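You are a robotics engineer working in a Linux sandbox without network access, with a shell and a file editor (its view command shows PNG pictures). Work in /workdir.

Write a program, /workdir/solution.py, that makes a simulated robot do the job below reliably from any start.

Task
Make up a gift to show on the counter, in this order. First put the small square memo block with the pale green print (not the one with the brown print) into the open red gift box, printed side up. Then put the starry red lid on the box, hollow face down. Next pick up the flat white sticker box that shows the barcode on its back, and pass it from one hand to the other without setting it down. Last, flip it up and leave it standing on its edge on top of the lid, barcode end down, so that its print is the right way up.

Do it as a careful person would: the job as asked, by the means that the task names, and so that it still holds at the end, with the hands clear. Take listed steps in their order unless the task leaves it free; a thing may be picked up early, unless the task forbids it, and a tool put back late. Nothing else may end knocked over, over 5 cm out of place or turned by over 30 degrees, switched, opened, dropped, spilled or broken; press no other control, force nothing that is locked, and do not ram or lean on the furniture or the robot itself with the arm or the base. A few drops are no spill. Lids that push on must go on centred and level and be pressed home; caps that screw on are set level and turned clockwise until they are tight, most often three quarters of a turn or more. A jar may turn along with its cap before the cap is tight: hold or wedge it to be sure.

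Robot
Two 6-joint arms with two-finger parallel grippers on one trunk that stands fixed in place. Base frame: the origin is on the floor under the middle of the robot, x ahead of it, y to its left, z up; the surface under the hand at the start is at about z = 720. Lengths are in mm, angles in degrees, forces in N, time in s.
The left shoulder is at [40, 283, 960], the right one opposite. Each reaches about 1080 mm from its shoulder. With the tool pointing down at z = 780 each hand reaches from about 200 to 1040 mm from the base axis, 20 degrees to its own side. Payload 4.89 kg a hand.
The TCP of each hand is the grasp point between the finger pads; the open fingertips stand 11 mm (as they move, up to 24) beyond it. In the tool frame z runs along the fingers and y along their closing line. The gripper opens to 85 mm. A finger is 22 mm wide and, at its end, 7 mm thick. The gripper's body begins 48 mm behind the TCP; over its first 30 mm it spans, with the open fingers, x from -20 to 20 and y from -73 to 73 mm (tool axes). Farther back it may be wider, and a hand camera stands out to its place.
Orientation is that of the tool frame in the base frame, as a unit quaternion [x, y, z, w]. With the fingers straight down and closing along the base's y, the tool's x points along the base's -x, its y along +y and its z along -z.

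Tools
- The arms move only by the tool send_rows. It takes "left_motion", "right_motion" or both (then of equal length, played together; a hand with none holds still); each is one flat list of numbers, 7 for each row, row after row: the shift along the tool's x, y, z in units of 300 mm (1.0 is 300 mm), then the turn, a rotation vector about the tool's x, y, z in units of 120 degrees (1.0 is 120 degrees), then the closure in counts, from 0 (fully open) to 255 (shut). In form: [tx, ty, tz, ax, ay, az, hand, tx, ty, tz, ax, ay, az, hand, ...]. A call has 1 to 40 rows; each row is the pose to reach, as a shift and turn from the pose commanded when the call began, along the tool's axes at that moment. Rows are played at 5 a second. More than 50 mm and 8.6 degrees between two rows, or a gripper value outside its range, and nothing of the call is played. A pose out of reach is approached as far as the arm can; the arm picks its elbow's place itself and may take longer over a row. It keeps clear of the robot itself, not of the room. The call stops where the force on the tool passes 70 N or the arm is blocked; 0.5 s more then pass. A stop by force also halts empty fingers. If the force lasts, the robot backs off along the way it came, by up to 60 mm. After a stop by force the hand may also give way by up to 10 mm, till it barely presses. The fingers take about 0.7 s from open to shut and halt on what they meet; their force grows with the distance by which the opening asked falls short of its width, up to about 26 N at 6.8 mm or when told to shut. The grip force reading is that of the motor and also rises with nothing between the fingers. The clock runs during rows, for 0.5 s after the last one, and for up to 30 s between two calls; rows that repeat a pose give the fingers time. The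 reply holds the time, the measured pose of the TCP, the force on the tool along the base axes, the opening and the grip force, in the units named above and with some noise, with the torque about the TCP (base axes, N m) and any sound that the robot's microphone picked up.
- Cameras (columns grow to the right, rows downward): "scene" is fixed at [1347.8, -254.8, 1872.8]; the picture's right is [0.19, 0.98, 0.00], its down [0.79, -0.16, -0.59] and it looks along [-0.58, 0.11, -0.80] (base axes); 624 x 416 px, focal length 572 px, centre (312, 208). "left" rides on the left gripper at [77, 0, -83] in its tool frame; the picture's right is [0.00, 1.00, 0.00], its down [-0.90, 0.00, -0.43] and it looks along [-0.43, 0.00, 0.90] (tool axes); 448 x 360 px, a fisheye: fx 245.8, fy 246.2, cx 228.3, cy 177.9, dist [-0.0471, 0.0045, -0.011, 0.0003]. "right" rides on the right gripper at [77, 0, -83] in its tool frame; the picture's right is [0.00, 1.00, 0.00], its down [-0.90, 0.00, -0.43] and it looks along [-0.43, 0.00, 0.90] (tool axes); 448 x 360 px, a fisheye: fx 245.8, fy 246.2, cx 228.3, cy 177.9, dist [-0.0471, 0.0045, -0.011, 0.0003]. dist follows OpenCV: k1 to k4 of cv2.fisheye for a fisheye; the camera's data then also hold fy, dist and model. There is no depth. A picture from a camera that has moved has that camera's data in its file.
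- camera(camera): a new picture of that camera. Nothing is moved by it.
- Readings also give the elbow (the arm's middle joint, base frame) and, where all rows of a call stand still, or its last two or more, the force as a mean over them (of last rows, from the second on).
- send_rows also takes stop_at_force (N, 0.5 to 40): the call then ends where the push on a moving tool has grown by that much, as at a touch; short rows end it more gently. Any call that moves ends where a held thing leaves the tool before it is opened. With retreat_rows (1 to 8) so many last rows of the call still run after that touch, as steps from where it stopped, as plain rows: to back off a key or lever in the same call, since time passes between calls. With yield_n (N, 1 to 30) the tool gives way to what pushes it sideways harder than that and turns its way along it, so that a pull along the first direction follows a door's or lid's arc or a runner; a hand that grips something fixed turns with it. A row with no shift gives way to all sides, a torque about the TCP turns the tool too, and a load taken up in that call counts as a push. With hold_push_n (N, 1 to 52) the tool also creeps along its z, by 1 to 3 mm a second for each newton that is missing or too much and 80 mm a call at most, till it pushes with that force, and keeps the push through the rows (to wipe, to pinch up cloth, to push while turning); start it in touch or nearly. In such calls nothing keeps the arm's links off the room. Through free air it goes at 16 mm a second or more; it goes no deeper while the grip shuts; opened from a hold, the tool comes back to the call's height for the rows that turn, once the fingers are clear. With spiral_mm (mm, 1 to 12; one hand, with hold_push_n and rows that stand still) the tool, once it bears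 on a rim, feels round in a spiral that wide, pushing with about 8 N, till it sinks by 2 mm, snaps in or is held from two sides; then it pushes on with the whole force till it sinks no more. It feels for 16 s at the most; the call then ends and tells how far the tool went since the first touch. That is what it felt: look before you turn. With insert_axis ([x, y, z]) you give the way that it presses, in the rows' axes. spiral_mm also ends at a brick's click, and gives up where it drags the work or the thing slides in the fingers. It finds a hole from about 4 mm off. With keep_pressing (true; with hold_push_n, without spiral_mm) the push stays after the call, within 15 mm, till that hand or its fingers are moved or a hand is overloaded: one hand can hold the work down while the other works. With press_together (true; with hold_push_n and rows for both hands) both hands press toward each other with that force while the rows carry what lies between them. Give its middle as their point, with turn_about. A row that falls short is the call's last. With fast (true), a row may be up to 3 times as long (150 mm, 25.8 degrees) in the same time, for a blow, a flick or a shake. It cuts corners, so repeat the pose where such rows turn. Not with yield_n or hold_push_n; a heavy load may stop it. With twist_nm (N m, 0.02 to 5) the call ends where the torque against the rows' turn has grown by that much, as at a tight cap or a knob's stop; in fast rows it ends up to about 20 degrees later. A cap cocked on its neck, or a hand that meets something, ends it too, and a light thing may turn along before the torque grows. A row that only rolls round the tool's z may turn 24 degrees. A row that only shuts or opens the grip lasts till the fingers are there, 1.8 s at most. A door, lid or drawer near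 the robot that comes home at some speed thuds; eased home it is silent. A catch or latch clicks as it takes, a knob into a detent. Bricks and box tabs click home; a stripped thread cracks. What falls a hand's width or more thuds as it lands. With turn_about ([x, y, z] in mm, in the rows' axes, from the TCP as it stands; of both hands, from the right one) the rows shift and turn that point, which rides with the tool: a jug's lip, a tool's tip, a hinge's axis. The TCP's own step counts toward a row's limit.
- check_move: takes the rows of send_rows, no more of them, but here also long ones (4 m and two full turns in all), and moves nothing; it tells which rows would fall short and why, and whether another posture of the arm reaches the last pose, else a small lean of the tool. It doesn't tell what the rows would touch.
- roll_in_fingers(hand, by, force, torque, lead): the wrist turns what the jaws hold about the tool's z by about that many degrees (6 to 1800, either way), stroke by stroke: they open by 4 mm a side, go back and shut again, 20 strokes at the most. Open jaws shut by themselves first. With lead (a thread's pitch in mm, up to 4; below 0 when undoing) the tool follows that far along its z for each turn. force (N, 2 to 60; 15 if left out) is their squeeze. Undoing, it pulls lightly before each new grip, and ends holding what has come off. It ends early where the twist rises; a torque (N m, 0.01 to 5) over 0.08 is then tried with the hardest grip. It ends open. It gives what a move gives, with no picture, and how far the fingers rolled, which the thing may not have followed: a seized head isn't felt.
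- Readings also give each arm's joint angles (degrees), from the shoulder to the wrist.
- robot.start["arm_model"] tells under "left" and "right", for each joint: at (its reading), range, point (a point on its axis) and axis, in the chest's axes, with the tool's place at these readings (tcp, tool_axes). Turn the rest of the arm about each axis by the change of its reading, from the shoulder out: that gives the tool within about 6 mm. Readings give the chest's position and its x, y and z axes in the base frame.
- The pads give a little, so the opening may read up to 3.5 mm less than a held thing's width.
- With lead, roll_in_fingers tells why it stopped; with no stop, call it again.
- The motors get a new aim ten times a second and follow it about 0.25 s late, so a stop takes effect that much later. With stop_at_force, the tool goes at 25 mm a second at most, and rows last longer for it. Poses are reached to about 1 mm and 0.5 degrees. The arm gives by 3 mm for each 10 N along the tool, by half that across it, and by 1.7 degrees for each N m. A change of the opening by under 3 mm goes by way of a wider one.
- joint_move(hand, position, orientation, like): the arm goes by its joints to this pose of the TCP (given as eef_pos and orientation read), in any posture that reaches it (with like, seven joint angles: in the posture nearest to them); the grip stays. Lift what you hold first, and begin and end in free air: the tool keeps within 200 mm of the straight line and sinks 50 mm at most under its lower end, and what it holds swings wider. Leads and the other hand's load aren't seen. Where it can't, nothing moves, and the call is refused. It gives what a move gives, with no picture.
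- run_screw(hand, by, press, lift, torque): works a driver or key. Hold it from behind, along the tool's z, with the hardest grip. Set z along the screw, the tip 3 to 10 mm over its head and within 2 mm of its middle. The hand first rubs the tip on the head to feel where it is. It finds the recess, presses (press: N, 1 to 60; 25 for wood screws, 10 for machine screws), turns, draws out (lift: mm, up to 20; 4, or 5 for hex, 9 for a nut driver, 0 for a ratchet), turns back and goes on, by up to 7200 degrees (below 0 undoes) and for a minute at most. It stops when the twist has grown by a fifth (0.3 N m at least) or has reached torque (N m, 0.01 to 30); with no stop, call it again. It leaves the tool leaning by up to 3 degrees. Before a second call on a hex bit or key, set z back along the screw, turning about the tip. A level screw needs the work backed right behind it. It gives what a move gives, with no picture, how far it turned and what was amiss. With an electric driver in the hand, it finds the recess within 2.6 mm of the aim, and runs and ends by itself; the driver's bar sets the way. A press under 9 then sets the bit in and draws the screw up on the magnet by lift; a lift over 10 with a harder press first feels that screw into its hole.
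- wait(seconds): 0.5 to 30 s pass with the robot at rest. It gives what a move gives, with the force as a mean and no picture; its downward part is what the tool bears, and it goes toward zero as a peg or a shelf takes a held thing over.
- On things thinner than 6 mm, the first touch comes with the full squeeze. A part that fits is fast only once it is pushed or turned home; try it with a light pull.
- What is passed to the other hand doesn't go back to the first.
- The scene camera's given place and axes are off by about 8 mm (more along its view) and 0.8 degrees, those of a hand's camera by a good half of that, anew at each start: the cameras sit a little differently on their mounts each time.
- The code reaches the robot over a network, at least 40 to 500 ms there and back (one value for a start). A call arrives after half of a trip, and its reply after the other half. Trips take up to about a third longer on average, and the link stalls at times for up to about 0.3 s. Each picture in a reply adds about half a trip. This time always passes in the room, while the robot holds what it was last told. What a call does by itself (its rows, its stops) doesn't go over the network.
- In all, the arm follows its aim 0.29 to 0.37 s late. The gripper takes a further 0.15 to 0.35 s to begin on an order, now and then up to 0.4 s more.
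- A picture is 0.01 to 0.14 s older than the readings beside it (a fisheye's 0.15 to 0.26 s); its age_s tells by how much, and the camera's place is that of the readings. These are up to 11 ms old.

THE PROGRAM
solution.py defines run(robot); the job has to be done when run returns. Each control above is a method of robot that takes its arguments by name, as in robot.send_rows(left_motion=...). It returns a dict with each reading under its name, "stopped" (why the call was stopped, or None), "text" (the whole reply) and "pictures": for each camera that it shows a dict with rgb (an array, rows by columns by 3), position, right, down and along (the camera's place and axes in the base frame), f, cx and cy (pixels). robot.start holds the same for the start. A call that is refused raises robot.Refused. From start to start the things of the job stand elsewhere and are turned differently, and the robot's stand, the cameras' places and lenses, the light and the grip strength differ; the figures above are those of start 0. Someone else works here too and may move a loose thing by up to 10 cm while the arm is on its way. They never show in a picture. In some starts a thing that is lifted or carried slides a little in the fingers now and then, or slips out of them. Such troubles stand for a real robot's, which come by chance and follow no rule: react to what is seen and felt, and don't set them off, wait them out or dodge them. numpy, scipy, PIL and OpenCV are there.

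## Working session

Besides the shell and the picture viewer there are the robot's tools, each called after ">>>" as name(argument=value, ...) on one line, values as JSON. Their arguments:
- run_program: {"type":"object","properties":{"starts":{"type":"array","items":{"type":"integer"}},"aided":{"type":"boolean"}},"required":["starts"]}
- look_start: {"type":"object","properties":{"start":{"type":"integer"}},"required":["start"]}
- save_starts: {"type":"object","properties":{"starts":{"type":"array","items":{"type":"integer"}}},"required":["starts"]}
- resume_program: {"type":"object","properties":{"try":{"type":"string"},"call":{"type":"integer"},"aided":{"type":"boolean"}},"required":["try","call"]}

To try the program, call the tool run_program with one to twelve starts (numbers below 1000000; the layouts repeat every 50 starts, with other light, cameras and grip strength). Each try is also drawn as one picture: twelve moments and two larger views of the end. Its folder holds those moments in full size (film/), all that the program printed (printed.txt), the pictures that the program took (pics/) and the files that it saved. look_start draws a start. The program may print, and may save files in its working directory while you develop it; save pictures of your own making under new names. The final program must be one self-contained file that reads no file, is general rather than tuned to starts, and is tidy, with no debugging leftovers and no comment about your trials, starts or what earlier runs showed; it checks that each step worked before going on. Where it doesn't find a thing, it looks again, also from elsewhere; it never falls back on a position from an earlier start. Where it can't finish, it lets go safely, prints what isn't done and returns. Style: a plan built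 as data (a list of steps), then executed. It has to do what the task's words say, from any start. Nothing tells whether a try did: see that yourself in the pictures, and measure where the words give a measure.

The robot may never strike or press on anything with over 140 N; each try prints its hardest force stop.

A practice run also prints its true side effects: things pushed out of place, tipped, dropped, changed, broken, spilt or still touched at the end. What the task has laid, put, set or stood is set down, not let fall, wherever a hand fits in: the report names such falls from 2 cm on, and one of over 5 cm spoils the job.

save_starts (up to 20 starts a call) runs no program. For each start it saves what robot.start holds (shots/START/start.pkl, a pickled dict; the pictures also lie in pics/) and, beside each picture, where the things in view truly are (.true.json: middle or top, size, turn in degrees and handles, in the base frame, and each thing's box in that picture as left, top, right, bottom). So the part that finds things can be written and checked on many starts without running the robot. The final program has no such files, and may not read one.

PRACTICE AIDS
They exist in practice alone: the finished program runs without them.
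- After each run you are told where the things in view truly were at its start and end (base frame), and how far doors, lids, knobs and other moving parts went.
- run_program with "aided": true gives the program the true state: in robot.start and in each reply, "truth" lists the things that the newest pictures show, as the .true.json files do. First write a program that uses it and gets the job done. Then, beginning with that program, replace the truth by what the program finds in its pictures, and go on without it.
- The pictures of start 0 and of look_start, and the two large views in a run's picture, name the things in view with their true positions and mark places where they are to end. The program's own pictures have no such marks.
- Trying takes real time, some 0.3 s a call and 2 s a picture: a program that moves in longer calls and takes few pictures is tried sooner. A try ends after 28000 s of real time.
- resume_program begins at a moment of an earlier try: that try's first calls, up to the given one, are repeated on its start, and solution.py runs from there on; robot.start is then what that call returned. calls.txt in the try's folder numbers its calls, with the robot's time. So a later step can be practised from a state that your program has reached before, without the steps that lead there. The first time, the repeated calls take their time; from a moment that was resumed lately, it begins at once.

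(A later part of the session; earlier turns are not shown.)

```bash
cd /workdir; cat dev/dbg.py dev/mock.py dev/off.py dev/rows.py; cat dev/tab.txt; ls runs
```

```text
# ---- development logging
import time as _time, traceback as _tb
import pickle as _pk
_p = open('pics.pkl', 'wb'); _g = open('rows.txt', 'w')
_f = open('log.txt', 'w'); _W = []; _t0 = _time.time()
def _fmt(a):
    if isinstance(a, Fit): return f"fit(s={a.support:.2f},f={a.firmness},n={a.sought})"
    if isinstance(a, np.ndarray) and a.shape == (4, 4): return f"[{place(a).round(1).tolist()} h{heading(a):.1f} z{a[:3,2].round(2).tolist()}]"
    if isinstance(a, np.ndarray): return str(a.round(2).tolist()) if a.size < 10 else 'arr'
    if isinstance(a, Move): return f"Move({a.strain:.2f},{a.kind},{a.holds.name},{ {h:(_fmt(g),float(o)) for h,(g,o) in a.holds.way(a.index).items()} },{_fmt(a.target)})"
    if isinstance(a, dict): return '{' + ','.join(f"{k}:{_fmt(v)}" for k, v in a.items()) + '}'
    if isinstance(a, (list, tuple)): return '[' + ','.join(_fmt(v) for v in a[:6]) + ']'
    if isinstance(a, float): return f"{a:.2f}"
    if isinstance(a, (View,)): return a.camera
    if isinstance(a, (Worker, Scene, Arms, Holds)): return ''
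    return str(a)
def LOG(*a):
    w = _W[0] if _W else None
    _f.write(f"{w.arms.reading['time'] if w else 0:6.1f} #{w.arms.robot.n if w else 0} r{_time.time()-_t0:.0f} " + ' '.join(_fmt(x) for x in a) + '\n'); _f.flush()
def err(A, B):
    D = inverse(B) @ A
    return np.concatenate([place(D), Rotation.from_matrix(D[:3, :3]).as_rotvec(degrees=True)]).round(1)
def _wrap(owner, name):
    f = owner[name] if isinstance(owner, dict) else getattr(owner, name)
    def g(*a, **k):
        try: r = f(*a, **k)
        except Trouble as e:
            LOG('!!', name, *a, '->', e); raise
        LOG(name, *(a if name not in ('easiest',) else a[1:]), '->', r, *([a[0].scene.things[a[1]]] if name == 'locate' else []))
        return r
    if isinstance(owner, dict): owner[name] = g
    else: setattr(owner, name, g)
for _n in ('travel', 'touch_down', 'locate', 'glance', 'follow_load', 'recover', 'grasp', 'feel_way', 'slide', 'confirm', 'find_lost'): _wrap(Worker, _n)
for _n in ('easiest', 'carry_lid'): _wrap(globals(), _n)
class _Robot:
    def __init__(s, r): s.r, s.n, s.start, s.Refused = r, 0, r.start, r.Refused
    def __getattr__(s, k):
        def f(**kw):
            s.n += 1; r = getattr(s.r, k)(**kw)
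            if k == 'camera':
                _pk.dump((s.n, kw['camera'], r['pictures'][kw['camera']], r.get('truth'), _W[0].arms.reading['time'], {c: m.copy() for c, m in _W[0].arms.mounts.items()}, {h: (_W[0].arms.tool(h), _W[0].arms.opening(h)) for h in HANDS}, dict(_W[0].loads), dict(_W[0].scene.things) if _W[0].scene else None), _p); _p.flush()
            else:
                _g.write(f"#{s.n} {r['time']} {k} { {a: (len(b) // 7 if 'motion' in a else b) for a, b in kw.items()} } " + ' | '.join(f"{r[h + '_eef_pos']} F{r[h + '_contact_force']} M{r[h + '_moment']} w{r[h + '_gripper_width']} q{r[h + '_joint angles']}" for h in HANDS) + f" {r.get('stopped') or ''}\n"); _g.flush()
            if r.get('stopped') and 'as was asked' not in r['stopped']: LOG('STOP', r['stopped'])
            if r.get('sound') or 'sound' in r.get('text', '') or 'heard' in r.get('text', ''): LOG('SOUND', r.get('sound'), r['text'][-200:])
            if r.get('truth') and k == 'camera':
                LOG('   truth', kw['camera'], '; '.join(f"{t['name'][-11:]} {t['centre']} {t.get('yaw')} {t.get('tilt')}" for t in r['truth'] if 'centre' in t and any(x in t['name'] for x in ('memo', 'gift box', 'sticker')) and t.get('size')))
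            return r
        return f
_init = Worker.__init__
def _winit(s, robot): _init(s, robot); _W[:] = [s]
Worker.__init__ = _winit
_carry_out = carry_out
def carry_out(step, work, troubles):
    LOG('=====', step.title, work.scene.things if work.scene else '')
    return _carry_out(step, work, troubles)
_run = run
_mo = make_out
def make_out(*a):
    S = _mo(*a); _pk.dump((S.things, S.edge, S.clutter.origin, np.float16(S.clutter.field)), open('scene.pkl', 'wb')); return S
def run(robot):
    try: _run(_Robot(robot))
    except Exception:
        _f.write(_tb.format_exc()); _f.flush(); raise
exec(open('/workdir/dev/off.py').read())
import os
np.set_printoptions(suppress=True,linewidth=200,precision=1)
VERB=os.environ.get('V')
def LOG(*a): pass
def err(*a): pass
def rand_layout(seed):
    rng=np.random.default_rng(seed);o=np.r_[rng.choice([-50,0,50],2),0]
    tr={STICKER:shifted(lying(STICKER,641,230,0),o)}
    blocks=[(shifted(lying(LID,910,-370,-93),o),[200,140,70]),(shifted(lying(LID,965,375,0),o),[111,58,270]),(shifted(lying(LID,855,370,0),o),[60,90,30]),(shifted(lying(LID,1078,-230,0),o),[70,70,22])]
    for n,lo,hi in ((BOX,(610,-140),(880,130)),(LID,(630,-450),(860,-140)),(MEMO,(740,-220),(980,150))):
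        while True:
            T=shifted(lying(n,*rng.uniform(lo,hi),rng.uniform(0,360)),o)
            p=moved_balls(T,thing_balls(n) if n!=BOX else thing_balls(LID))[:,:3]*[1,1,0]+[0,0,730]
            if all(distance_to_block(p,B,s).min()>32 for B,s in blocks+[(t,SIZE[k]) for k,t in tr.items()]) and p[:,0].min()>575+o[0]: break
        tr[n]=T
    return tr
class Rob:
    class Refused(Exception): pass
    start={}
def simulate(s):
    S=layout(s) if s<30 else layout(rand_layout(s),s%12)
    o=np.round((place(S.things[STICKER])-[641,230,729])/50)*50
    true=[(pose(np.add(c,o),turn(Z,y)),sz) for c,sz,y in (((910,-370,755),(200,140,70),-93),((965,375,855),(111,58,270),0),((730,665,835),(430,300,240),90),((855,370,736),(60,90,32),0),((1078,-230,731),(70,70,22),0))]
    if os.environ.get('MOVE'):
        rng=np.random.default_rng(s)
        while True:
            T=shifted(S.things[STICKER],turn(Z,rng.uniform(0,360))@X*rng.uniform(40,100))@pose(axes=turn(Z,rng.uniform(-1,1)*float(os.environ['MOVE'])))
            if S.snugness(STICKER,shifted(T,10*Z))<.1 and place(T)[0]>place(S.edge)[0]+70: S.things[STICKER]=T;break
    st=dict(T={h:PARKED[h] for h in HANDS},w={h:85. for h in HANDS},rows=0,clut=1e9,arm=1e9,joint=1e9,cnt=1e9,acts=[])
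    Arms.tool=lambda a,h:st['T'][h];Arms.opening=lambda a,h:st['w'][h]
    def play(a,paths,**k):
        n=len(next(iter(paths.values())));st['rows']+=n+3
        B={}
        for h in HANDS:
            P=paths.get(h,np.repeat(st['T'][h][None],n,0))
            if h in paths:
                w=a.asked[h];st['w'][h]=70 if w==58 else 18 if w==0 and (W.lid_on) else w
                prev=np.concatenate([st['T'][h][None],P[:-1]]);d=np.array([apart(x,y) for x,y in zip(prev,P)]).max(0)
                if d[0]>50 or d[1]>8.6: st['acts'].append(f'BIGROW{d}')
            q=joints(h,P);B[h]=body_balls(h,q,np.full(n,st['w'][h]));st['joint']=min(st['joint'],joint_room(q).min())
            st['clut']=min(st['clut'],min((distance_to_block(B[h][...,:3],*b)-B[h][...,3]).min() for b in true))
            st['cnt']=min(st['cnt'],(distance_to_block(B[h][:,32:,:3],nudged(S.edge,[500,0,-500,0,0,0]),[1000,3000,1000])-B[h][:,32:,3]).min())
            st['T'][h]=P[-1]
            if VERB and h in paths:
                D=np.array([distance_to_block(B[h][...,:3],*b)-B[h][...,3] for b in true]);i=np.unravel_index(D.argmin(),D.shape)
                if D.min()<8: print('   clutter',h,D.min().round(),np.array(i),n,B[h][i[1:]],S.clutter.distance(B[h][i[1:]][None,:3])-B[h][i[1:]][3],place(P[0]),place(P[-1]))
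                c=(distance_to_block(B[h][:,32:,:3],nudged(S.edge,[500,0,-500,0,0,0]),[1000,3000,1000])-B[h][:,32:,3]).min(-1)
                if c.min()<12 or joint_room(q).min()<5: print('   tight',h,c.argmin(),n,c.min().round(),joint_room(q).argmin(),q[joint_room(q).argmin()],place(P[0]),place(P[-1]))
        st['arm']=min(st['arm'],room_between(B['left'],B['right']).min())
        return False
    Arms.play=play;Arms.look=lambda a,c,cover=():[None]*len(c)
    Arms.wrench=lambda a,about:np.array([0,0,10.*(min(abs(about[2]-z+3) for z in (730,772))<2.5),0,0,0])
    def td(w,h,goal,early): w.arms.move({h:goal},4)
    Worker.touch_down=td
    g=globals();g['fit_thing']=lambda v,n,T,*a,**k:Fit(T,1,50,100);g['judge']=lambda v,n,T:Fit(T,1,50,100)
    g['search']=lambda v,n,*a,**k:S.things[n]
    def ez(moves,what):
        m=_ez(moves,what);st['acts'].append(f"{m.holds.name[:3]}-{m.kind}{''.join(h[0] for h in m.holds.grips) if len(m.holds.grips)==1 else ''}{'N' if any(o[m.index]==0 for o in m.holds.openings.values()) else ''}:{m.strain:.1f}")
        if VERB: print(what,m.strain,m.kind,{h:(place(g),g[:3,2].round(2),g[:3,0].round(2)) for h,(g,o) in m.holds.way(m.index).items()},place(m.target),heading(m.target))
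        return m
    g['easiest']=ez
    W=Worker(Rob);W.scene=S;t=time.time();ok=True
    for step in PLAN[1:]:
        if not carry_out(step,W,(Trouble,)): ok=False;break
        for v in S.shunned.values(): v.clear()
    print(s,'OK' if ok else 'FAIL',f"t{st['rows']/5:.0f} cpu{time.time()-t:.0f} clut{st['clut']:.0f} cnt{st['cnt']:.0f} arm{st['arm']:.1f} jnt{st['joint']:.0f}",' '.join(st['acts']),flush=True)
_ez=easiest
if __name__=='__main__':
    for a in sys.argv[1:]:
        for s in (range(*map(int,a.split(':'))) if ':' in a else [int(a)]): simulate(s)
import sys,time,pickle,glob,json,re
exec(''.join(open(f).read() for f in sorted(glob.glob('/workdir/src/p*.py'))))
TN={MEMO:'memo block',BOX:'red gift box',LID:'gift box lid',STICKER:'winter sticker box'}
def truth_of(s):
    txt=open('/workdir/dev/tab.txt').read();blk=re.split(r'\n(?=\d+ cam)',txt)[s%50];out={}
    for n,t in TN.items():
        m=re.search(r'  '+t+r' \[(.*?)\] \[.*?\] (\S+)',blk);c=eval('['+m[1]+']');out[n]=lying(n,c[0],c[1],float(m[2])+(90 if n==STICKER else 0))
    return out
def views_of(path):
    D=pickle.load(open(path,'rb'));mounts={c:np.zeros(6) for c in CAMERAS};V=[]
    for cam,lens,clear in D['raw']:
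        v=View(cam,lens,mounts,np.zeros((0,4)));v.clear=np.float32(clear);V.append(v)
    return V
def err(n,T,t): return np.round([*(place(T)-place(t))[:2],wrapped(heading(T)-heading(t),{MEMO:90,STICKER:360}.get(n,180))],1).tolist()
def draw(S,extra=()):
    C=S.clutter;h=((C.field<0)*(np.arange(C.field.shape[2])+1)).max(-1)
    im=cv2.applyColorMap((np.sqrt(h/43)*255).astype(np.uint8),cv2.COLORMAP_JET);im[h==0]=255;im=cv2.resize(im,None,fx=2.5,fy=2.5,interpolation=0)
    def rect(T,size,col):
        p=carried(T,np.array([[1,1,0],[1,-1,0],[-1,-1,0],[-1,1,0]])*np.array(size)/2);cv2.polylines(im,[np.int32(((p[:,:2]-C.origin[:2])/7+.5)*2.5)[:,::-1].copy()],True,col,1)
    for n,T in S.things.items(): rect(T,SIZE[n],(0,0,0))
    o=np.round((place(S.things[STICKER])[:2]-[641,230])/50)*50
    for c,sz,y in (((910,-370),(200,140,0),-93),((965,375),(111,58,0),0),((730,665),(430,300,0),90),((855,370),(60,90,0),0)): rect(pose([*(o+c),0],turn(Z,y)),sz,(255,0,255))
    for T,sz,col in extra: rect(T,sz,col)
    return im
def sheet(tiles,cols=4):
    tiles=list(tiles)
    while len(tiles)%cols: tiles.append(tiles[0]*0)
    cv2.imwrite('/workdir/dev/v.png',np.vstack([np.hstack(tiles[i:i+cols]) for i in range(0,len(tiles),cols)]))
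def scene_of(s):
    things,edge,origin,field=pickle.load(open(f'/workdir/dev/scenes/{s}.pkl','rb'));C=Clutter.__new__(Clutter);C.origin,C.field=origin,np.float32(field)
    return Scene(things,edge,C)
def layout(s,base=None):
    tr=truth_of(s) if isinstance(s,int) else s
    if s==11: tr[MEMO]=lying(MEMO,814,-154,-38)
    b=base if base is not None else (s if isinstance(s,int) and s<12 else 1)
    S=scene_of(b);d=np.round((place(tr[STICKER])-place(S.things[STICKER]))/50)*50
    S.clutter.origin=S.clutter.origin+d;S.edge=shifted(S.edge,d*[1,0,0]);S.things=tr
    return S
import sys,re,numpy as np
np.set_printoptions(suppress=True,linewidth=200,precision=1)
for l in open(sys.argv[1]+'/rows.txt'):
    n=int(l.split()[0][1:])
    if int(sys.argv[2])<=n<=int(sys.argv[3]):
        v=[np.array(eval(x)) for x in re.findall(r'\[[-\d., e]*\]',l)]
        w=re.findall(r' w([\d.-]+)',l);d=v[0]-v[4]
        print(l.split()[0],l.split()[1],re.findall(r"motion': (\d+)",l)[:1],'L',v[0],v[1],'R',v[4],v[5],'sep',np.linalg.norm(d).round(1),'dz',d[2].round(1),w,l.split(']')[-1].strip()[:70])
0 cam [1347.8 -254.8 1872.8] 571.5 L [630.2, 202.5, 958.4] R [628.7, -224.6, 977.0] [0.1, -0.1, 960.2]
     memo block [860.0, 27.0, 731.0] [70.0, 70.0, 22.0] 90.0 0 [720.0, 742.0]
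     gift box lid [637.0, -379.0, 730.0] [158.0, 118.0, 20.0] -119.0 0 [720.0, 740.0]
     red gift box [753.0, 30.0, 750.0] [150.0, 110.0, 60.0] 93.0 0 [720.0, 780.0]
     winter sticker box [641.0, 230.0, 729.0] [125.0, 18.0, 148.0] -90.0 90 [720.0, 738.0]
     shopping basket right handle [731.0, 503.0, 954.0] None None None None
     spray bottle trigger [928.0, 375.0, 945.0] None None None None
     sponge [855.0, 370.0, 736.0] None None None None
     parcel [910.0, -370.0, 755.0] [200.0, 140.0, 70.0] -93.0 0 [720.0, 790.0]
     spray bottle [965.0, 375.0, 855.0] [111.0, 58.0, 270.0] 0.0 0 [720.0, 990.0]
1 cam [ 593.7  605.7 1433.5] 413.8 L [527.9, 188.3, 1047.5] R [643.3, -297.2, 1009.7] [-0.0, 0.2, 960.1]
     memo block [826.0, -62.0, 731.0] [70.0, 70.0, 22.0] -81.0 0 [720.0, 742.0]
     gift box lid [682.0, -393.0, 730.0] [158.0, 118.0, 20.0] -170.0 0 [720.0, 740.0]
     red gift box [878.0, 56.0, 750.0] [150.0, 110.0, 60.0] 173.0 0 [720.0, 780.0]
     winter sticker box [641.0, 230.0, 729.0] [125.0, 18.0, 148.0] -90.0 90 [720.0, 738.0]
     parcel [910.0, -370.0, 755.0] [200.0, 140.0, 70.0] -93.0 0 [720.0, 790.0]
     shopping basket right handle [731.0, 503.0, 954.0] None None None None
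     marker pen [882.0, -525.0, 729.0] [135.0, 20.0, 18.0] -15.0 0 [720.0, 738.0]
2 cam [1085.3  693.8 1320.3] 571.5 L [643.5, 466.9, 984.7] R [732.8, -250.1, 957.7] [0.1, 0.1, 960.1]
     memo block [735.0, 53.0, 731.0] [70.0, 70.0, 22.0] 124.0 0 [720.0, 742.0]
     gift box lid [749.0, -109.0, 730.0] [158.0, 118.0, 20.0] -105.0 0 [720.0, 740.0]
     red gift box [887.0, 171.0, 750.0] [150.0, 110.0, 60.0] -121.0 0 [720.0, 780.0]
     winter sticker box [691.0, 280.0, 729.0] [125.0, 18.0, 148.0] -90.0 90 [720.0, 738.0]
     shopping basket right handle [781.0, 553.0, 954.0] None None None None
     parcel [960.0, -320.0, 755.0] [200.0, 140.0, 70.0] -93.0 0 [720.0, 790.0]
     shopping basket [780.0, 715.0, 835.0] [430.0, 300.0, 230.0] -90.0 0 [720.0, 950.0]
     spray bottle trigger [978.0, 425.0, 945.0] None None None None
     sponge [905.0, 420.0, 736.0] None None None None
     marker pen [932.0, -475.0, 729.0] [135.0, 20.0, 18.0] -15.0 0 [720.0, 738.0]
     spray bottle [1015.0, 425.0, 855.0] [111.0, 58.0, 270.0] 0.0 0 [720.0, 990.0]
     shopping basket left handle [781.0, 877.0, 954.0] None None None None
     pen pot [1050.0, -478.0, 769.0] [80.0, 80.0, 98.0] -90.0 0 [720.0, 818.0]
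3 cam [1207.8  469.7 1453.7] 496.2 L [568.0, 381.8, 1033.0] R [670.7, -255.5, 987.0] [-0.0, -0.0, 960.1]
     memo block [1000.0, 190.0, 731.0] [70.0, 70.0, 22.0] 40.0 0 [720.0, 742.0]
     gift box lid [908.0, -92.0, 730.0] [158.0, 118.0, 20.0] 21.0 0 [720.0, 740.0]
     red gift box [769.0, 86.0, 750.0] [150.0, 110.0, 60.0] 160.0 0 [720.0, 780.0]
< truncated lines 220-309 >
... [641.0, 180.0, 729.0] [125.0, 18.0, 148.0] -90.0 90 [720.0, 738.0]
     shopping basket right handle [731.0, 453.0, 954.0] None None None None
     spray bottle trigger [928.0, 325.0, 945.0] None None None None
     shopping basket [730.0, 615.0, 835.0] [430.0, 300.0, 230.0] -90.0 0 [720.0, 950.0]
     sponge [855.0, 320.0, 736.0] None None None None
     spray bottle [965.0, 325.0, 855.0] [111.0, 58.0, 270.0] 0.0 0 [720.0, 990.0]
     parcel [910.0, -420.0, 755.0] [200.0, 140.0, 70.0] -93.0 0 [720.0, 790.0]
     shopping basket left handle [731.0, 777.0, 954.0] None None None None
14 cam [ 967.3  546.1 1467.8] 530.8 L [604.1, 247.9, 1051.6] R [650.1, -343.3, 1014.0] [0.1, 0.0, 960.0]
     memo block [1027.0, -214.0, 731.0] [70.0, 70.0, 22.0] -73.0 0 [720.0, 742.0]
     gift box lid [738.0, -145.0, 730.0] [158.0, 118.0, 20.0] -94.0 0 [720.0, 740.0]
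     red gift box [924.0, -12.0, 750.0] [150.0, 110.0, 60.0] -22.0 0 [720.0, 780.0]
     winter sticker box [691.0, 180.0, 729.0] [125.0, 18.0, 148.0] -90.0 90 [720.0, 738.0]
     shopping basket right handle [781.0, 453.0, 954.0] None None None None
     spray bottle trigger [978.0, 325.0, 945.0] None None None None
     parcel [960.0, -420.0, 755.0] [200.0, 140.0, 70.0] -93.0 0 [720.0, 790.0]
     sponge [905.0, 320.0, 736.0] None None None None
15 cam [ 976.9  539.  1388.7] 484.1 L [592.5, 250.6, 1045.0] R [681.8, -338.4, 1058.6] [0.1, -0.1, 960.0]
     memo block [705.0, -114.0, 731.0] [70.0, 70.0, 22.0] 1.0 0 [720.0, 742.0]
     gift box lid [613.0, -397.0, 730.0] [158.0, 118.0, 20.0] 2.0 0 [720.0, 740.0]
     red gift box [821.0, 106.0, 750.0] [150.0, 110.0, 60.0] 74.0 0 [720.0, 780.0]
     winter sticker box [591.0, 230.0, 729.0] [125.0, 18.0, 148.0] -90.0 90 [720.0, 738.0]
     shopping basket right handle [681.0, 503.0, 954.0] None None None None
     spray bottle trigger [878.0, 375.0, 945.0] None None None None
     parcel [860.0, -370.0, 755.0] [200.0, 140.0, 70.0] -93.0 0 [720.0, 790.0]
     sponge [805.0, 370.0, 736.0] None None None None
     marker pen [832.0, -525.0, 729.0] [135.0, 20.0, 18.0] -15.0 0 [720.0, 738.0]
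     spray bottle [915.0, 375.0, 855.0] [111.0, 58.0, 270.0] 0.0 0 [720.0, 990.0]
     pen pot [950.0, -528.0, 769.0] [80.0, 80.0, 98.0] -90.0 0 [720.0, 818.0]
16 cam [1223.8  100.9 1534.6] 505.4 L [667.5, 276.1, 961.7] R [627.2, -359.5, 981.5] [0.1, -0.0, 960.1]
     memo block [874.0, -83.0, 731.0] [70.0, 70.0, 22.0] 37.0 0 [720.0, 742.0]
     gift box lid [606.0, -468.0, 730.0] [158.0, 118.0, 20.0] 55.0 0 [720.0, 740.0]
     red gift box [696.0, 10.0, 750.0] [150.0, 110.0, 60.0] -88.0 0 [720.0, 780.0]
     winter sticker box [591.0, 180.0, 729.0] [125.0, 18.0, 148.0] -90.0 90 [720.0, 738.0]
     shopping basket right handle [681.0, 453.0, 954.0] None None None None
     spray bottle trigger [878.0, 325.0, 945.0] None None None None
     sponge [805.0, 320.0, 736.0] None None None None
     spray bottle [915.0, 325.0, 855.0] [111.0, 58.0, 270.0] 0.0 0 [720.0, 990.0]
     parcel [860.0, -420.0, 755.0] [200.0, 140.0, 70.0] -93.0 0 [720.0, 790.0]
     shopping basket [680.0, 615.0, 835.0] [430.0, 300.0, 230.0] -90.0 0 [720.0, 950.0]
     marker pen [832.0, -575.0, 729.0] [135.0, 20.0, 18.0] -15.0 0 [720.0, 738.0]
     gift card [1015.0, 300.0, 720.0] [85.0, 55.0, 1.0] -90.0 0 [720.0, 721.0]
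     stamp card [1015.0, 205.0, 720.0] [85.0, 55.0, 1.0] -90.0 0 [720.0, 721.0]
     pen pot [950.0, -578.0, 769.0] [80.0, 80.0, 98.0] -90.0 0 [720.0, 818.0]
17 cam [1534.3  504.6 1555.6] 571.5 L [582.3, 232.9, 986.1] R [616.5, -327.1, 1055.3] [0.0, 0.0, 960.0]
     memo block [951.0, -22.0, 731.0] [70.0, 70.0, 22.0] -176.0 0 [720.0, 742.0]
     gift box lid [667.0, -227.0, 730.0] [158.0, 118.0, 20.0] -19.0 0 [720.0, 740.0]
     red gift box [743.0, -39.0, 750.0] [150.0, 110.0, 60.0] -162.0 0 [720.0, 780.0]
     winter sticker box [641.0, 230.0, 729.0] [125.0, 18.0, 148.0] -90.0 90 [720.0, 738.0]
     shopping basket right handle [731.0, 503.0, 954.0] None None None None
     spray bottle trigger [928.0, 375.0, 945.0] None None None None
     sponge [855.0, 370.0, 736.0] None None None None
     parcel [910.0, -370.0, 755.0] [200.0, 140.0, 70.0] -93.0 0 [720.0, 790.0]
     spray bottle [965.0, 375.0, 855.0] [111.0, 58.0, 270.0] 0.0 0 [720.0, 990.0]
18 cam [1670.1  153.2 1577. ] 571.5 L [575.2, 174.2, 957.3] R [546.7, -266.8, 988.5] [-0.2, -0.2, 960.0]
     memo block [826.0, -241.0, 731.0] [70.0, 70.0, 22.0] -106.0 0 [720.0, 742.0]
     gift box lid [702.0, -423.0, 730.0] [158.0, 118.0, 20.0] 134.0 0 [720.0, 740.0]
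     red gift box [778.0, -42.0, 750.0] [150.0, 110.0, 60.0] -49.0 0 [720.0, 780.0]
     winter sticker box [691.0, 230.0, 729.0] [125.0, 18.0, 148.0] -90.0 90 [720.0, 738.0]
     shopping basket right handle [781.0, 503.0, 954.0] None None None None
     sponge [905.0, 370.0, 736.0] None None None None
19 cam [1051.6 -659.9 1461. ] 426.0 L [709.8, 211.6, 982.4] R [692.2, -341.1, 1044.0] [0.1, 0.1, 959.8]
     memo block [755.0, -92.0, 731.0] [70.0, 70.0, 22.0] -85.0 0 [720.0, 742.0]
     gift box lid [676.0, -404.0, 730.0] [158.0, 118.0, 20.0] 106.0 0 [720.0, 740.0]
     red gift box [832.0, 63.0, 750.0] [150.0, 110.0, 60.0] -31.0 0 [720.0, 780.0]
     winter sticker box [591.0, 180.0, 729.0] [125.0, 18.0, 148.0] -90.0 90 [720.0, 738.0]
     spray bottle trigger [878.0, 325.0, 945.0] None None None None
     shopping basket right handle [681.0, 453.0, 954.0] None None None None
     sponge [805.0, 320.0, 736.0] None None None None
     spray bottle [915.0, 325.0, 855.0] [111.0, 58.0, 270.0] 0.0 0 [720.0, 990.0]
     parcel [860.0, -420.0, 755.0] [200.0, 140.0, 70.0] -93.0 0 [720.0, 790.0]
     stamp card [1015.0, 205.0, 720.0] [85.0, 55.0, 1.0] -90.0 0 [720.0, 721.0]
     gift card [1015.0, 300.0, 720.0] [85.0, 55.0, 1.0] -90.0 0 [720.0, 721.0]
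     marker pen [832.0, -575.0, 729.0] [135.0, 20.0, 18.0] -15.0 0 [720.0, 738.0]
     rubber stamp [1050.0, 115.0, 752.0] [28.0, 21.0, 64.0] -75.0 0 [720.0, 784.0]
     shopping basket [680.0, 615.0, 835.0] [430.0, 300.0, 230.0] -90.0 0 [720.0, 950.0]
20 cam [1202.  -212.6 1543.9] 447.8 L [706.0, 265.9, 994.1] R [596.4, -270.9, 1017.6] [0.1, -0.1, 960.0]
     memo block [945.0, -31.0, 731.0] [70.0, 70.0, 22.0] 164.0 0 [720.0, 742.0]
     gift box lid [722.0, -269.0, 730.0] [158.0, 118.0, 20.0] -55.0 0 [720.0, 740.0]
     red gift box [861.0, 125.0, 750.0] [150.0, 110.0, 60.0] 131.0 0 [720.0, 780.0]
     winter sticker box [641.0, 230.0, 729.0] [125.0, 18.0, 148.0] -90.0 90 [720.0, 738.0]
     shopping basket right handle [731.0, 503.0, 954.0] None None None None
     spray bottle trigger [928.0, 375.0, 945.0] None None None None
     sponge [855.0, 370.0, 736.0] None None None None
     spray bottle [965.0, 375.0, 855.0] [111.0, 58.0, 270.0] 0.0 0 [720.0, 990.0]
     parcel [910.0, -370.0, 755.0] [200.0, 140.0, 70.0] -93.0 0 [720.0, 790.0]
     shopping basket [730.0, 665.0, 835.0] [430.0, 300.0, 230.0] -90.0 0 [720.0, 950.0]
21 cam [1348.9 -237.1 1457. ] 513.1 L [687.6, 358.9, 996.0] R [530.0, -182.7, 966.3] [-0.1, 0.1, 959.9]
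     memo block [922.0, -42.0, 731.0] [70.0, 70.0, 22.0] 46.0 0 [720.0, 742.0]
     gift box lid [707.0, -352.0, 730.0] [158.0, 118.0, 20.0] 47.0 0 [720.0, 740.0]
     red gift box [804.0, 153.0, 750.0] [150.0, 110.0, 60.0] 0.0 0 [720.0, 780.0]
     winter sticker box [641.0, 230.0, 729.0] [125.0, 18.0, 148.0] -90.0 90 [720.0, 738.0]
     shopping basket right handle [731.0, 503.0, 954.0] None None None None
     spray bottle trigger [928.0, 375.0, 945.0] None None None None
     sponge [855.0, 370.0, 736.0] None None None None
     spray bottle [965.0, 375.0, 855.0] [111.0, 58.0, 270.0] 0.0 0 [720.0, 990.0]
     shopping basket [730.0, 665.0, 835.0] [430.0, 300.0, 230.0] -90.0 0 [720.0, 950.0]
22 cam [1267.1 -435.7 1456.9] 484.0 L [686.6, 284.9, 1033.9] R [567.5, -313.8, 979.8] [0.0, 0.0, 959.9]
     memo block [833.0, 108.0, 731.0] [70.0, 70.0, 22.0] 64.0 0 [720.0, 742.0]
     gift box lid [692.0, -423.0, 730.0] [158.0, 118.0, 20.0] 137.0 0 [720.0, 740.0]
     red gift box [668.0, -65.0, 750.0] [150.0, 110.0, 60.0] -1.0 0 [720.0, 780.0]
     winter sticker box [641.0, 230.0, 729.0] [125.0, 18.0, 148.0] -90.0 90 [720.0, 738.0]
     shopping basket right handle [731.0, 503.0, 954.0] None None None None
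     spray bottle trigger [928.0, 375.0, 945.0] None None None None
     sponge [855.0, 370.0, 736.0] None None None None
     spray bottle [965.0, 375.0, 855.0] [111.0, 58.0, 270.0] 0.0 0 [720.0, 990.0]
     parcel [910.0, -370.0, 755.0] [200.0, 140.0, 70.0] -93.0 0 [720.0, 790.0]
     shopping basket [730.0, 665.0, 835.0] [430.0, 300.0, 230.0] -90.0 0 [720.0, 950.0]
23 cam [1385.2  573.2 1651.2] 571.5 L [578.4, 362.1, 991.9] R [632.1, -160.6, 990.0] [0.0, -0.0, 960.0]
     memo block [840.0, 14.0, 731.0] [70.0, 70.0, 22.0] -142.0 0 [720.0, 742.0]
     gift box lid [700.0, -231.0, 730.0] [158.0, 118.0, 20.0] 19.0 0 [720.0, 740.0]
     red gift box [679.0, 81.0, 750.0] [150.0, 110.0, 60.0] 160.0 0 [720.0, 780.0]
     winter sticker box [641.0, 280.0, 729.0] [125.0, 18.0, 148.0] -90.0 90 [720.0, 738.0]
     shopping basket right handle [731.0, 553.0, 954.0] None None None None
     spray bottle trigger [928.0, 425.0, 945.0] None None None None
     sponge [855.0, 420.0, 736.0] None None None None
     parcel [910.0, -320.0, 755.0] [200.0, 140.0, 70.0] -93.0 0 [720.0, 790.0]
     shopping basket [730.0, 715.0, 835.0] [430.0, 300.0, 230.0] -90.0 0 [720.0, 950.0]
     spray bottle [965.0, 425.0, 855.0] [111.0, 58.0, 270.0] 0.0 0 [720.0, 990.0]
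24 cam [1042.4  558.7 1363.1] 571.5 L [657.3, 254.6, 964.3] R [591.0, -222.0, 1004.2] [0.1, -0.1, 960.0]
     memo block [901.0, -171.0, 731.0] [70.0, 70.0, 22.0] 58.0 0 [720.0, 742.0]
     gift box lid [619.0, -192.0, 730.0] [158.0, 118.0, 20.0] -26.0 0 [720.0, 740.0]
     red gift box [783.0, 38.0, 750.0] [150.0, 110.0, 60.0] 144.0 0 [720.0, 780.0]
     winter sticker box [591.0, 180.0, 729.0] [125.0, 18.0, 148.0] -90.0 90 [720.0, 738.0]
     shopping basket right handle [681.0, 453.0, 954.0] None None None None
     spray bottle trigger [878.0, 325.0, 945.0] None None None None
     sponge [805.0, 320.0, 736.0] None None None None
     spray bottle [915.0, 325.0, 855.0] [111.0, 58.0, 270.0] 0.0 0 [720.0, 990.0]
     shopping basket [680.0, 615.0, 835.0] [430.0, 300.0, 230.0] -90.0 0 [720.0, 950.0]
     parcel [860.0, -420.0, 755.0] [200.0, 140.0, 70.0] -93.0 0 [720.0, 790.0]
     gift card [1015.0, 300.0, 720.0] [85.0, 55.0, 1.0] -90.0 0 [720.0, 721.0]
     stamp card [1015.0, 205.0, 720.0] [85.0, 55.0, 1.0] -90.0 0 [720.0, 721.0]
25 cam [1230.4   91.6 1425. ] 479.8 L [613.9, 334.6, 1055.2] R [577.1, -219.3, 1051.5] [-0.1, -0.1, 960.0]
     memo block [865.0, -92.0, 731.0] [70.0, 70.0, 22.0] -86.0 0 [720.0, 742.0]
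     gift box lid [593.0, -154.0, 730.0] [158.0, 118.0, 20.0] -111.0 0 [720.0, 740.0]
     red gift box [629.0, 95.0, 750.0] [150.0, 110.0, 60.0] -137.0 0 [720.0, 780.0]
     winter sticker box [591.0, 280.0, 729.0] [125.0, 18.0, 148.0] -90.0 90 [720.0, 738.0]
     shopping basket right handle [681.0, 553.0, 954.0] None None None None
     spray bottle trigger [878.0, 425.0, 945.0] None None None None
     sponge [805.0, 420.0, 736.0] None None None None
     spray bottle [915.0, 425.0, 855.0] [111.0, 58.0, 270.0] 0.0 0 [720.0, 990.0]
     parcel [860.0, -320.0, 755.0] [200.0, 140.0, 70.0] -93.0 0 [720.0, 790.0]
     shopping basket [680.0, 715.0, 835.0] [430.0, 300.0, 230.0] -90.0 0 [720.0, 950.0]
26 cam [1061.2  344.5 1514.9] 461.1 L [544.0, 135.2, 1000.5] R [535.5, -354.0, 1054.8] [-0.0, -0.0, 959.9]
     memo block [798.0, -249.0, 731.0] [70.0, 70.0, 22.0] 15.0 0 [720.0, 742.0]
     gift box lid [631.0, -498.0, 730.0] [158.0, 118.0, 20.0] 143.0 0 [720.0, 740.0]
     red gift box [821.0, 71.0, 750.0] [150.0, 110.0, 60.0] 17.0 0 [720.0, 780.0]
     winter sticker box [641.0, 180.0, 729.0] [125.0, 18.0, 148.0] -90.0 90 [720.0, 738.0]
     shopping basket right handle [731.0, 453.0, 954.0] None None None None
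     spray bottle trigger [928.0, 325.0, 945.0] None None None None
     sponge [855.0, 320.0, 736.0] None None None None
27 cam [ 981.5  494.9 1458.1] 571.5 L [535.2, 166.7, 976.2] R [653.4, -301.0, 1060.7] [0.1, -0.1, 960.0]
     memo block [816.0, 20.0, 731.0] [70.0, 70.0, 22.0] -164.0 0 [720.0, 742.0]
     gift box lid [820.0, -135.0, 730.0] [158.0, 118.0, 20.0] -109.0 0 [720.0, 740.0]
     red gift box [633.0, -62.0, 750.0] [150.0, 110.0, 60.0] 165.0 0 [720.0, 780.0]
     winter sticker box [591.0, 230.0, 729.0] [125.0, 18.0, 148.0] -90.0 90 [720.0, 738.0]
     shopping basket right handle [681.0, 503.0, 954.0] None None None None
     parcel [860.0, -370.0, 755.0] [200.0, 140.0, 70.0] -93.0 0 [720.0, 790.0]
     spray bottle trigger [878.0, 375.0, 945.0] None None None None
     sponge [805.0, 370.0, 736.0] None None None None
     marker pen [832.0, -525.0, 729.0] [135.0, 20.0, 18.0] -15.0 0 [720.0, 738.0]
28 cam [1465.9 -379.1 1376.8] 534.6 L [660.2, 242.7, 1030.3] R [658.2, -310.4, 995.1] [0.0, -0.0, 960.1]
     memo block [972.0, -139.0, 731.0] [70.0, 70.0, 22.0] 49.0 0 [720.0, 742.0]
     gift box lid [689.0, -423.0, 730.0] [158.0, 118.0, 20.0] -55.0 0 [720.0, 740.0]
     red gift box [765.0, -57.0, 750.0] [150.0, 110.0, 60.0] 9.0 0 [720.0, 780.0]
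     winter sticker box [641.0, 230.0, 729.0] [125.0, 18.0, 148.0] -90.0 90 [720.0, 738.0]
     shopping basket right handle [731.0, 503.0, 954.0] None None None None
     spray bottle trigger [928.0, 375.0, 945.0] None None None None
     parcel [910.0, -370.0, 755.0] [200.0, 140.0, 70.0] -93.0 0 [720.0, 790.0]
     sponge [855.0, 370.0, 736.0] None None None None
     spray bottle [965.0, 375.0, 855.0] [111.0, 58.0, 270.0] 0.0 0 [720.0, 990.0]
     marker pen [882.0, -525.0, 729.0] [135.0, 20.0, 18.0] -15.0 0 [720.0, 738.0]
29 cam [ 817.5  592.4 1538.5] 456.5 L [641.2, 384.5, 1014.8] R [524.8, -197.1, 1043.8] [-0.0, 0.2, 960.2]
     memo block [1007.0, 133.0, 731.0] [70.0, 70.0, 22.0] 0.0 0 [720.0, 742.0]
     gift box lid [722.0, -157.0, 730.0] [158.0, 118.0, 20.0] 169.0 0 [720.0, 740.0]
     red gift box [824.0, 95.0, 750.0] [150.0, 110.0, 60.0] 150.0 0 [720.0, 780.0]
     winter sticker box [691.0, 280.0, 729.0] [125.0, 18.0, 148.0] -90.0 90 [720.0, 738.0]
     shopping basket right handle [781.0, 553.0, 954.0] None None None None
     spray bottle trigger [978.0, 425.0, 945.0] None None None None
     sponge [905.0, 420.0, 736.0] None None None None
     shopping basket [780.0, 715.0, 835.0] [430.0, 300.0, 230.0] -90.0 0 [720.0, 950.0]
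     spray bottle [1015.0, 425.0, 855.0] [111.0, 58.0, 270.0] 0.0 0 [720.0, 990.0]
002_start1
004_start0
005_start24
006_start24
007_start24
008_start24
009_start0
009_start11
009_start14
009_start17
009_start21
009_start29
009_start3
009_start9
010_start0
010_start1
010_start10
010_start11
010_start2
010_start3
010_start4
010_start5
010_start6
010_start7
010_start8
010_start9
011_start6
012_start6
013_start0
013_start2
013_start6
```

```bash
cd /workdir; export OMP_NUM_THREADS=1; grep -v truth runs/013_start6/log.txt | grep -n -E "squeezed|in hand|rim|lay |lid on|proud|carry_lid|=====" | cut -c1-200; echo; grep -v truth runs/013_start0/log.txt | grep -E "squeezed|in hand|rim|lay |lid on|proud|carry_lid" | cut -c1-220
```

```text
1:   0.0 #0 r0 ===== find the things on the counter 
2:  36.2 #28 r131 ===== put the memo block into the gift box {lid:[[651.5, -222.2, 730.0] h74.5 z[0.0, 0.0, 1.0]],gift box:[[637.1, 111.3, 750.0] h94.5 z[0.0, 0.0, 1.0]],sticker box:[[590.4, 280.3, 72
18: 112.2 #52 r248 ===== put the lid on the gift box {lid:[[651.5, -222.2, 730.0] h74.5 z[0.0, 0.0, 1.0]],gift box:[[636.1, 112.6, 750.0] h94.6 z[0.0, 0.0, 1.0]],sticker box:[[590.4, 280.3, 729.0] h-0
32: 161.7 #73 r327 squeezed [[-8.4, -0.2, -0.6, 0.3, -0.4, 0.1],[8.8, -1.1, 0.1, -0.0, 0.5, -0.0]]
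33: 168.5 #76 r339 carry_lid  [[652.3, -220.6, 805.0] h74.7 z[0.0, 0.0, 1.0]] -> None
34: 181.6 #81 r362 carry_lid  [[644.3, -54.0, 805.0] h84.6 z[0.0, 0.0, 1.0]] -> None
35: 194.5 #86 r385 carry_lid  [[636.2, 112.6, 805.0] h94.6 z[0.0, 0.0, 1.0]] -> None
36: 195.8 #87 r388 carry_lid  [[636.2, 112.6, 800.0] h94.6 z[0.0, 0.0, 1.0]] -> None
37: 196.9 #90 r393 in hand [-0.0, -0.2, -0.0, 0.0, -0.0, 0.0] fit(s=0.81,f=10,n=100)
38: 200.2 #93 r400 carry_lid  [[636.2, 112.6, 794.0] h94.6 z[0.0, 0.0, 1.0]] 2 -> None
39: 201.6 #94 r403 carry_lid  [[636.2, 112.6, 793.0] h94.6 z[0.0, 0.0, 1.0]] 1 -> None
40: 205.3 #96 r409 carry_lid  [[636.2, 112.6, 786.0] h94.6 z[0.0, 0.0, 1.0]] 1 -> None
41: 206.5 #97 r411 rim [0.3, -0.7, 0.1, 86.3, 7.1, -56.1] [0.2, 0.4, 13.8, -0.0, 0.4, 0.0]
42: 208.4 #98 r415 carry_lid  [[636.2, 112.6, 778.0] h94.6 z[0.0, 0.0, 1.0]] 2 -> None
43: 209.8 #99 r418 carry_lid  [[636.2, 112.6, 777.0] h94.6 z[0.0, 0.0, 1.0]] 1 -> None
44: 213.3 #101 r425 carry_lid  [[636.2, 112.6, 770.5] h94.6 z[0.0, 0.0, 1.0]] 1 -> None
45: 214.5 #102 r427 lay [-1.4, -0.0, 6.2, 437.7, 90.3, 3.0]
48: 219.8 #108 r440 lid on [1.3, -0.0, 0.0, 0.0, 0.0, -0.2]
49: 219.8 #108 r440 ===== press the lid home {gift box:[[636.2, 113.9, 750.0] h94.4 z[0.0, 0.0, 1.0]],sticker box:[[590.4, 280.3, 729.0] h-0.0 z[0.0, 0.0, 1.0]],lid:[[636.2, 113.9, 772.0] h94.4 z[0.0,
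57: 238.9 #117 r471 proud -2.07
59: 244.4 #120 r479 ===== pick up the sticker box {gift box:[[636.1, 113.9, 750.0] h94.1 z[0.0, 0.0, 1.0]],sticker box:[[590.4, 280.3, 729.0] h-0.0 z[0.0, 0.0, 1.0]],lid:[[636.1, 113.9, 772.0] h94.1 z
79: 306.3 #146 r568 ===== pass the sticker box to the other hand {gift box:[[636.1, 113.9, 750.0] h94.1 z[0.0, 0.0, 1.0]],lid:[[636.1, 113.9, 772.0] h94.1 z[0.0, 0.0, 1.0]]}
89: 349.6 #157 r649 ===== stand the sticker box on the lid {gift box:[[636.1, 113.9, 750.0] h94.1 z[0.0, 0.0, 1.0]],lid:[[636.1, 113.9, 772.0] h94.1 z[0.0, 0.0, 1.0]]}
109: 410.3 #182 r779 ===== take the hands away {gift box:[[608.3, 110.6, 750.0] h94.8 z[0.0, 0.0, 1.0]],lid:[[608.3, 110.6, 772.0] h94.8 z[0.0, 0.0, 1.0]],sticker box:[[611.4, 110.5, 856.7] h-165.0 z[

 117.3 #51 r253 ===== put the lid on the gift box {lid:[[636.5, -379.4, 730.0] h61.0 z[0.0, 0.0, 1.0]],gift box:[[752.1, 30.5, 750.0] h93.4 z[0.0, 0.0, 1.0]],sticker box:[[639.6, 230.0, 729.0] h0.0 z[0.0, 0.0, 1.0]]}
 171.0 #72 r339 squeezed [[-5.9, -1.2, -0.1, -0.2, -0.3, 0.2],[8.3, -0.8, -0.1, -0.2, 0.5, -0.4]]
 178.1 #75 r353 carry_lid  [[638.3, -378.6, 805.0] h60.9 z[0.0, 0.0, 1.0]] -> None
 194.8 #81 r386 carry_lid  [[695.2, -174.3, 805.0] h77.1 z[0.0, 0.0, 1.0]] -> None
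 209.1 #86 r416 !! carry_lid  [[752.1, 30.0, 805.0] h93.4 z[0.0, 0.0, 1.0]] -> the lid slipped from between the hands
```

```bash
cd /workdir; export OMP_NUM_THREADS=1; python dev/rows.py runs/013_start6 70 104; python dev/rows.py runs/013_start0 70 88
```

```text
#72 159.3 ['5'] L [ 675.4 -130.5  737.3] [-0.2 -0.2  0. ] R [ 627.1 -311.3  737.7] [-0.3 -0.5  0.4] sep 187.1 dz -0.4 ['85.1', '85.0'] 
#73 161.7 ['8'] L [ 676.2 -131.5  737.2] [ 3.9 15.6  1. ] R [ 628.3 -309.6  738.1] [ -3.1 -15.2  -0.1] sep 184.4 dz -0.9 ['85.1', '85.7'] 
#74 164.6 ['10'] L [ 676.1 -131.6  773.5] [ 4.5 15.  -0.9] R [ 628.3 -309.6  775.2] [ -3.1 -15.3   0.4] sep 184.3 dz -1.7 ['85.1', '85.1'] 
#75 167.4 ['10'] L [ 676.3 -131.5  808.6] [ 3.5 16.3 -0.8] R [ 628.6 -309.6  809.3] [ -3.2 -14.7   0. ] sep 184.4 dz -0.7 ['85.1', '85.1'] 
#76 168.5 ['2'] L [ 675.8 -131.4  812.6] [ 2.4 14.8 -0.3] R [ 628.1 -309.3  813.1] [ -3.1 -14.6  -0.5] sep 184.2 dz -0.5 ['85.1', '85.1'] 
#77 171.2 ['10'] L [670.6 -92.9 812.9] [ 4.2 14.5 -0.3] R [ 630.1 -272.9  813.6] [ -2.1 -14.8  -0.8] sep 184.5 dz -0.7 ['85.1', '85.1'] 
#78 174.0 ['10'] L [664.9 -55.3 811.5] [ 3.5 15.5  0.2] R [ 631.8 -236.6  813.9] [ -4.7 -15.4   0.1] sep 184.3 dz -2.4 ['85.1', '85.1'] 
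#79 176.7 ['10'] L [660.2 -18.2 812. ] [ 2.  15.  -1.3] R [ 634.1 -200.9  814.1] [ -1.9 -15.1   0.2] sep 184.6 dz -2.1 ['85.1', '85.1'] 
#80 179.5 ['10'] L [654.9  17.  810.7] [ 1.6 15.1  0.1] R [ 635.2 -166.4  813.4] [ -3.  -15.5  -0.3] sep 184.5 dz -2.7 ['85.1', '85.1'] 
#81 181.6 ['7'] L [652.5  38.  811.2] [ 2.7 15.2 -0.6] R [ 635.6 -145.4  814.6] [ -2.4 -15.1   0.3] sep 184.2 dz -3.4 ['85.1', '85.1'] 
#82 184.3 ['10'] L [646.7  75.7 810.6] [ 1.6 15.8 -0.8] R [ 638.6 -108.6  813.7] [ -1.9 -16.1   0.1] sep 184.5 dz -3.1 ['85.1', '85.1'] 
#83 187.1 ['10'] L [641.4 113.6 811.3] [ 2.5 15.6 -0.3] R [639.7 -70.9 814.6] [ -2.4 -15.1   1.5] sep 184.5 dz -3.3 ['85.1', '85.1'] 
#84 189.8 ['10'] L [636.  151.6 810.6] [ 1.9 15.9  0.3] R [642.6 -32.7 813.7] [ -2.4 -16.    0.3] sep 184.4 dz -3.1 ['85.7', '85.5'] 
#85 192.6 ['10'] L [630.7 187.  811.1] [ 1.5 15.2 -0.8] R [643.7   3.  814.1] [ -2.6 -15.   -0.1] sep 184.5 dz -3.0 ['85.1', '85.1'] 
#86 194.5 ['6'] L [627.6 204.2 810.2] [ 2.6 14.9  0.4] R [644.7  20.4 814.9] [ -3.  -14.7  -0.2] sep 184.7 dz -4.7 ['85.5', '85.1'] 
#87 195.8 ['3'] L [628.2 204.4 805.8] [ 1.4 16.9 -0.6] R [645.   20.8 809.4] [ -3.1 -16.    0.8] sep 184.4 dz -3.6 ['85.5', '85.1'] 
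#88 196.9 [] L [628.2 204.4 805.7] [ 2.  16.1 -1.3] R [644.9  20.8 809.3] [ -1.8 -16.    0.6] sep 184.4 dz -3.6 ['85.5', '85.1'] 
#91 198.3 [] L [628.2 204.4 805.7] [ 0.9 16.3 -0.3] R [644.9  20.8 809.3] [ -1.6 -16.5  -0.1] sep 184.4 dz -3.6 ['85.5', '85.1'] 
#93 200.2 ['5'] L [628.  204.6 800.1] [ 1.1 14.8 -1. ] R [644.1  20.9 803.6] [ -0.6 -15.9  -0.2] sep 184.4 dz -3.5 ['85.5', '85.1'] 
#94 201.6 ['3'] L [627.4 204.3 798. ] [ 1.6 15.3 -1.1] R [643.8  20.6 802.8] [ -1.4 -16.    1.2] sep 184.5 dz -4.8 ['85.5', '85.1'] 
#95 202.8 [] L [627.6 204.3 798.2] [ 0.7 15.9 -1.2] R [643.8  20.7 802.8] [ -0.6 -16.7  -0.1] sep 184.4 dz -4.6 ['85.4', '85.1'] 
#96 205.3 ['9'] L [627.2 204.6 790.7] [ 2.4 16.1 -0.4] R [643.6  20.9 796.1] [ -1.9 -14.7   0.4] sep 184.5 dz -5.4 ['85.7', '85.1'] 
#97 206.5 [] L [627.2 204.6 790.6] [ 1.7 14.9 -0.3] R [643.6  20.9 796. ] [ -1.5 -15.7   0. ] sep 184.5 dz -5.4 ['85.7', '85.1'] 
#98 208.4 ['6'] L [628.3 204.6 784.2] [ 1.6 15.5 -0.3] R [644.4  20.9 787.1] [ -1.4 -15.2   0.8] sep 184.4 dz -2.9 ['85.0', '85.1'] 
#99 209.8 ['3'] L [627.7 204.1 782.7] [ 0.8 15.9 -1.5] R [644.2  20.4 786. ] [ -1.1 -15.6  -0.4] sep 184.5 dz -3.3 ['85.6', '85.1'] 
#100 210.9 [] L [627.7 204.1 782.7] [ 2.3 15.8 -0.5] R [644.2  20.4 785.9] [ -1.2 -16.7   0.2] sep 184.5 dz -3.2 ['85.6', '85.1'] 
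#101 213.3 ['8'] L [627.9 204.4 778.4] [ 0.1 16.8  4.9] R [644.4  20.7 780.8] [ -2.1 -17.    0.5] sep 184.5 dz -2.4 ['85.6', '85.1'] 
#102 214.5 [] L [628.1 204.5 778.3] [ 2.5 15.3  5.3] R [644.4  20.7 780.7] [ -2.  -16.8   1.2] sep 184.5 dz -2.4 ['85.6', '85.1'] 
#103 216.4 ['6'] L [625.2 210.  775.7] [0.1 0.  0. ] R [644.3  14.7 780.1] [ 0.3  0.1 -0.4] sep 196.3 dz -4.4 ['84.7', '85.1'] 
#104 218.8 ['8'] L [624.7 210.3 850.9] [-0.1 -0.6  0.1] R [644.   14.8 855.6] [ 0.2 -0.8 -0.1] sep 196.5 dz -4.7 ['84.7', '85.1'] 
#71 168.5 ['5'] L [ 676.7 -295.   751. ] [ 0.9  2.3 -0.4] R [ 590.4 -461.6  738.1] [-2.5 -1.1  0.4] sep 188.1 dz 12.9 ['0.0', '85.1'] 
#72 171.0 ['8'] L [ 678.  -295.   751.3] [ 7.2 15.   0. ] R [ 591.6 -460.8  738.6] [ -6.9 -14.1  -1. ] sep 187.4 dz 12.7 ['0.0', '85.6'] 
#73 174.1 ['10'] L [ 677.5 -295.   789.5] [ 6.8 14.3  1.4] R [ 591.6 -461.1  776.2] [ -7.2 -14.1  -1.7] sep 187.5 dz 13.3 ['0.0', '85.6'] 
#74 176.9 ['10'] L [ 678.4 -295.   822.5] [ 7.  14.2  0.8] R [ 592.5 -461.2  809.7] [ -8.  -13.7  -0.8] sep 187.5 dz 12.8 ['0.0', '85.6'] 
#75 178.1 ['2'] L [ 678.6 -294.7  825.9] [ 7.3 14.7 -0.2] R [ 592.  -460.6  813.8] [ -7.2 -14.5  -1.2] sep 187.5 dz 12.1 ['0.0', '85.6'] 
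#76 180.9 ['10'] L [ 684.1 -255.9  825.5] [ 6.5 14.4  0.4] R [ 606.1 -426.   813.8] [ -7.1 -14.6  -1.1] sep 187.5 dz 11.7 ['0.0', '85.6'] 
#77 183.7 ['10'] L [ 689.6 -217.1  826. ] [ 6.4 15.3 -0.6] R [ 621.4 -391.1  814.4] [ -6.3 -15.7  -0.6] sep 187.2 dz 11.6 ['0.0', '85.6'] 
#78 186.6 ['10'] L [ 695.7 -178.7  825.7] [ 6.5 16.   0.4] R [ 636.6 -356.   814.6] [ -7.3 -15.5  -0.1] sep 187.2 dz 11.1 ['0.0', '85.6'] 
#79 189.6 ['10'] L [ 700.4 -141.9  824.9] [ 5.4 16.1  0.2] R [ 650.7 -321.9  815. ] [ -4.5 -15.8   0. ] sep 187.0 dz 9.9 ['0.0', '85.6'] 
#80 192.4 ['10'] L [ 706.5 -106.8  825.2] [ 5.9 14.2  1.3] R [ 665.3 -289.2  815.1] [ -6.4 -14.4  -0.9] sep 187.3 dz 10.1 ['0.0', '85.2'] 
#81 194.8 ['8'] L [709.8 -83.1 824.7] [ 5.  16.3  0.5] R [ 674.7 -266.8  814.9] [ -4.3 -14.7  -0.1] sep 187.3 dz 9.8 ['0.0', '85.2'] 
#82 197.7 ['10'] L [715.8 -46.  823.9] [ 4.4 16.5 -0.9] R [ 689.6 -231.3  815.7] [ -4.4 -16.2  -0.7] sep 187.3 dz 8.2 ['0.0', '85.6'] 
#83 200.7 ['10'] L [720.4 -10.  823.9] [ 4.3 16.8  0.6] R [ 704.5 -196.7  815.1] [ -4.  -16.5  -0.9] sep 187.6 dz 8.8 ['0.0', '85.6'] 
#84 203.6 ['10'] L [725.7  26.1 823.1] [ 4.  15.4 -0.3] R [ 719.5 -160.9  816. ] [ -3.4 -15.4  -0.7] sep 187.2 dz 7.1 ['0.0', '85.6'] 
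#85 206.3 ['10'] L [730.8  59.9 823. ] [ 3.2 16.  -1.7] R [ 734.1 -127.4  815.5] [ -4.3 -16.2  -1.5] sep 187.5 dz 7.5 ['0.0', '85.6'] 
#86 209.1 ['10'] L [736.9  94.4 823.7] [ 3.3 17.7 -0.8] R [748.6 -92.3 817.1] [ -3.2 -16.9  -0.5] sep 187.2 dz 6.6 ['0.0', '85.6'] 
#87 211.4 ['1'] L [735.4  92.2 823.2] [1.4 8.9 0.9] R [748.3 -89.2 816.8] [-1.2 -7.9 -0.7] sep 182.0 dz 6.4 ['23.1', '85.2'] 
#88 213.8 ['8'] L [733.9  89.  892.6] [0.1 3.6 1.2] R [748.6 -87.4 816.5] [-0.4 -2.5 -1.1] sep 192.7 dz 76.1 ['20.8', '85.2'] 
```

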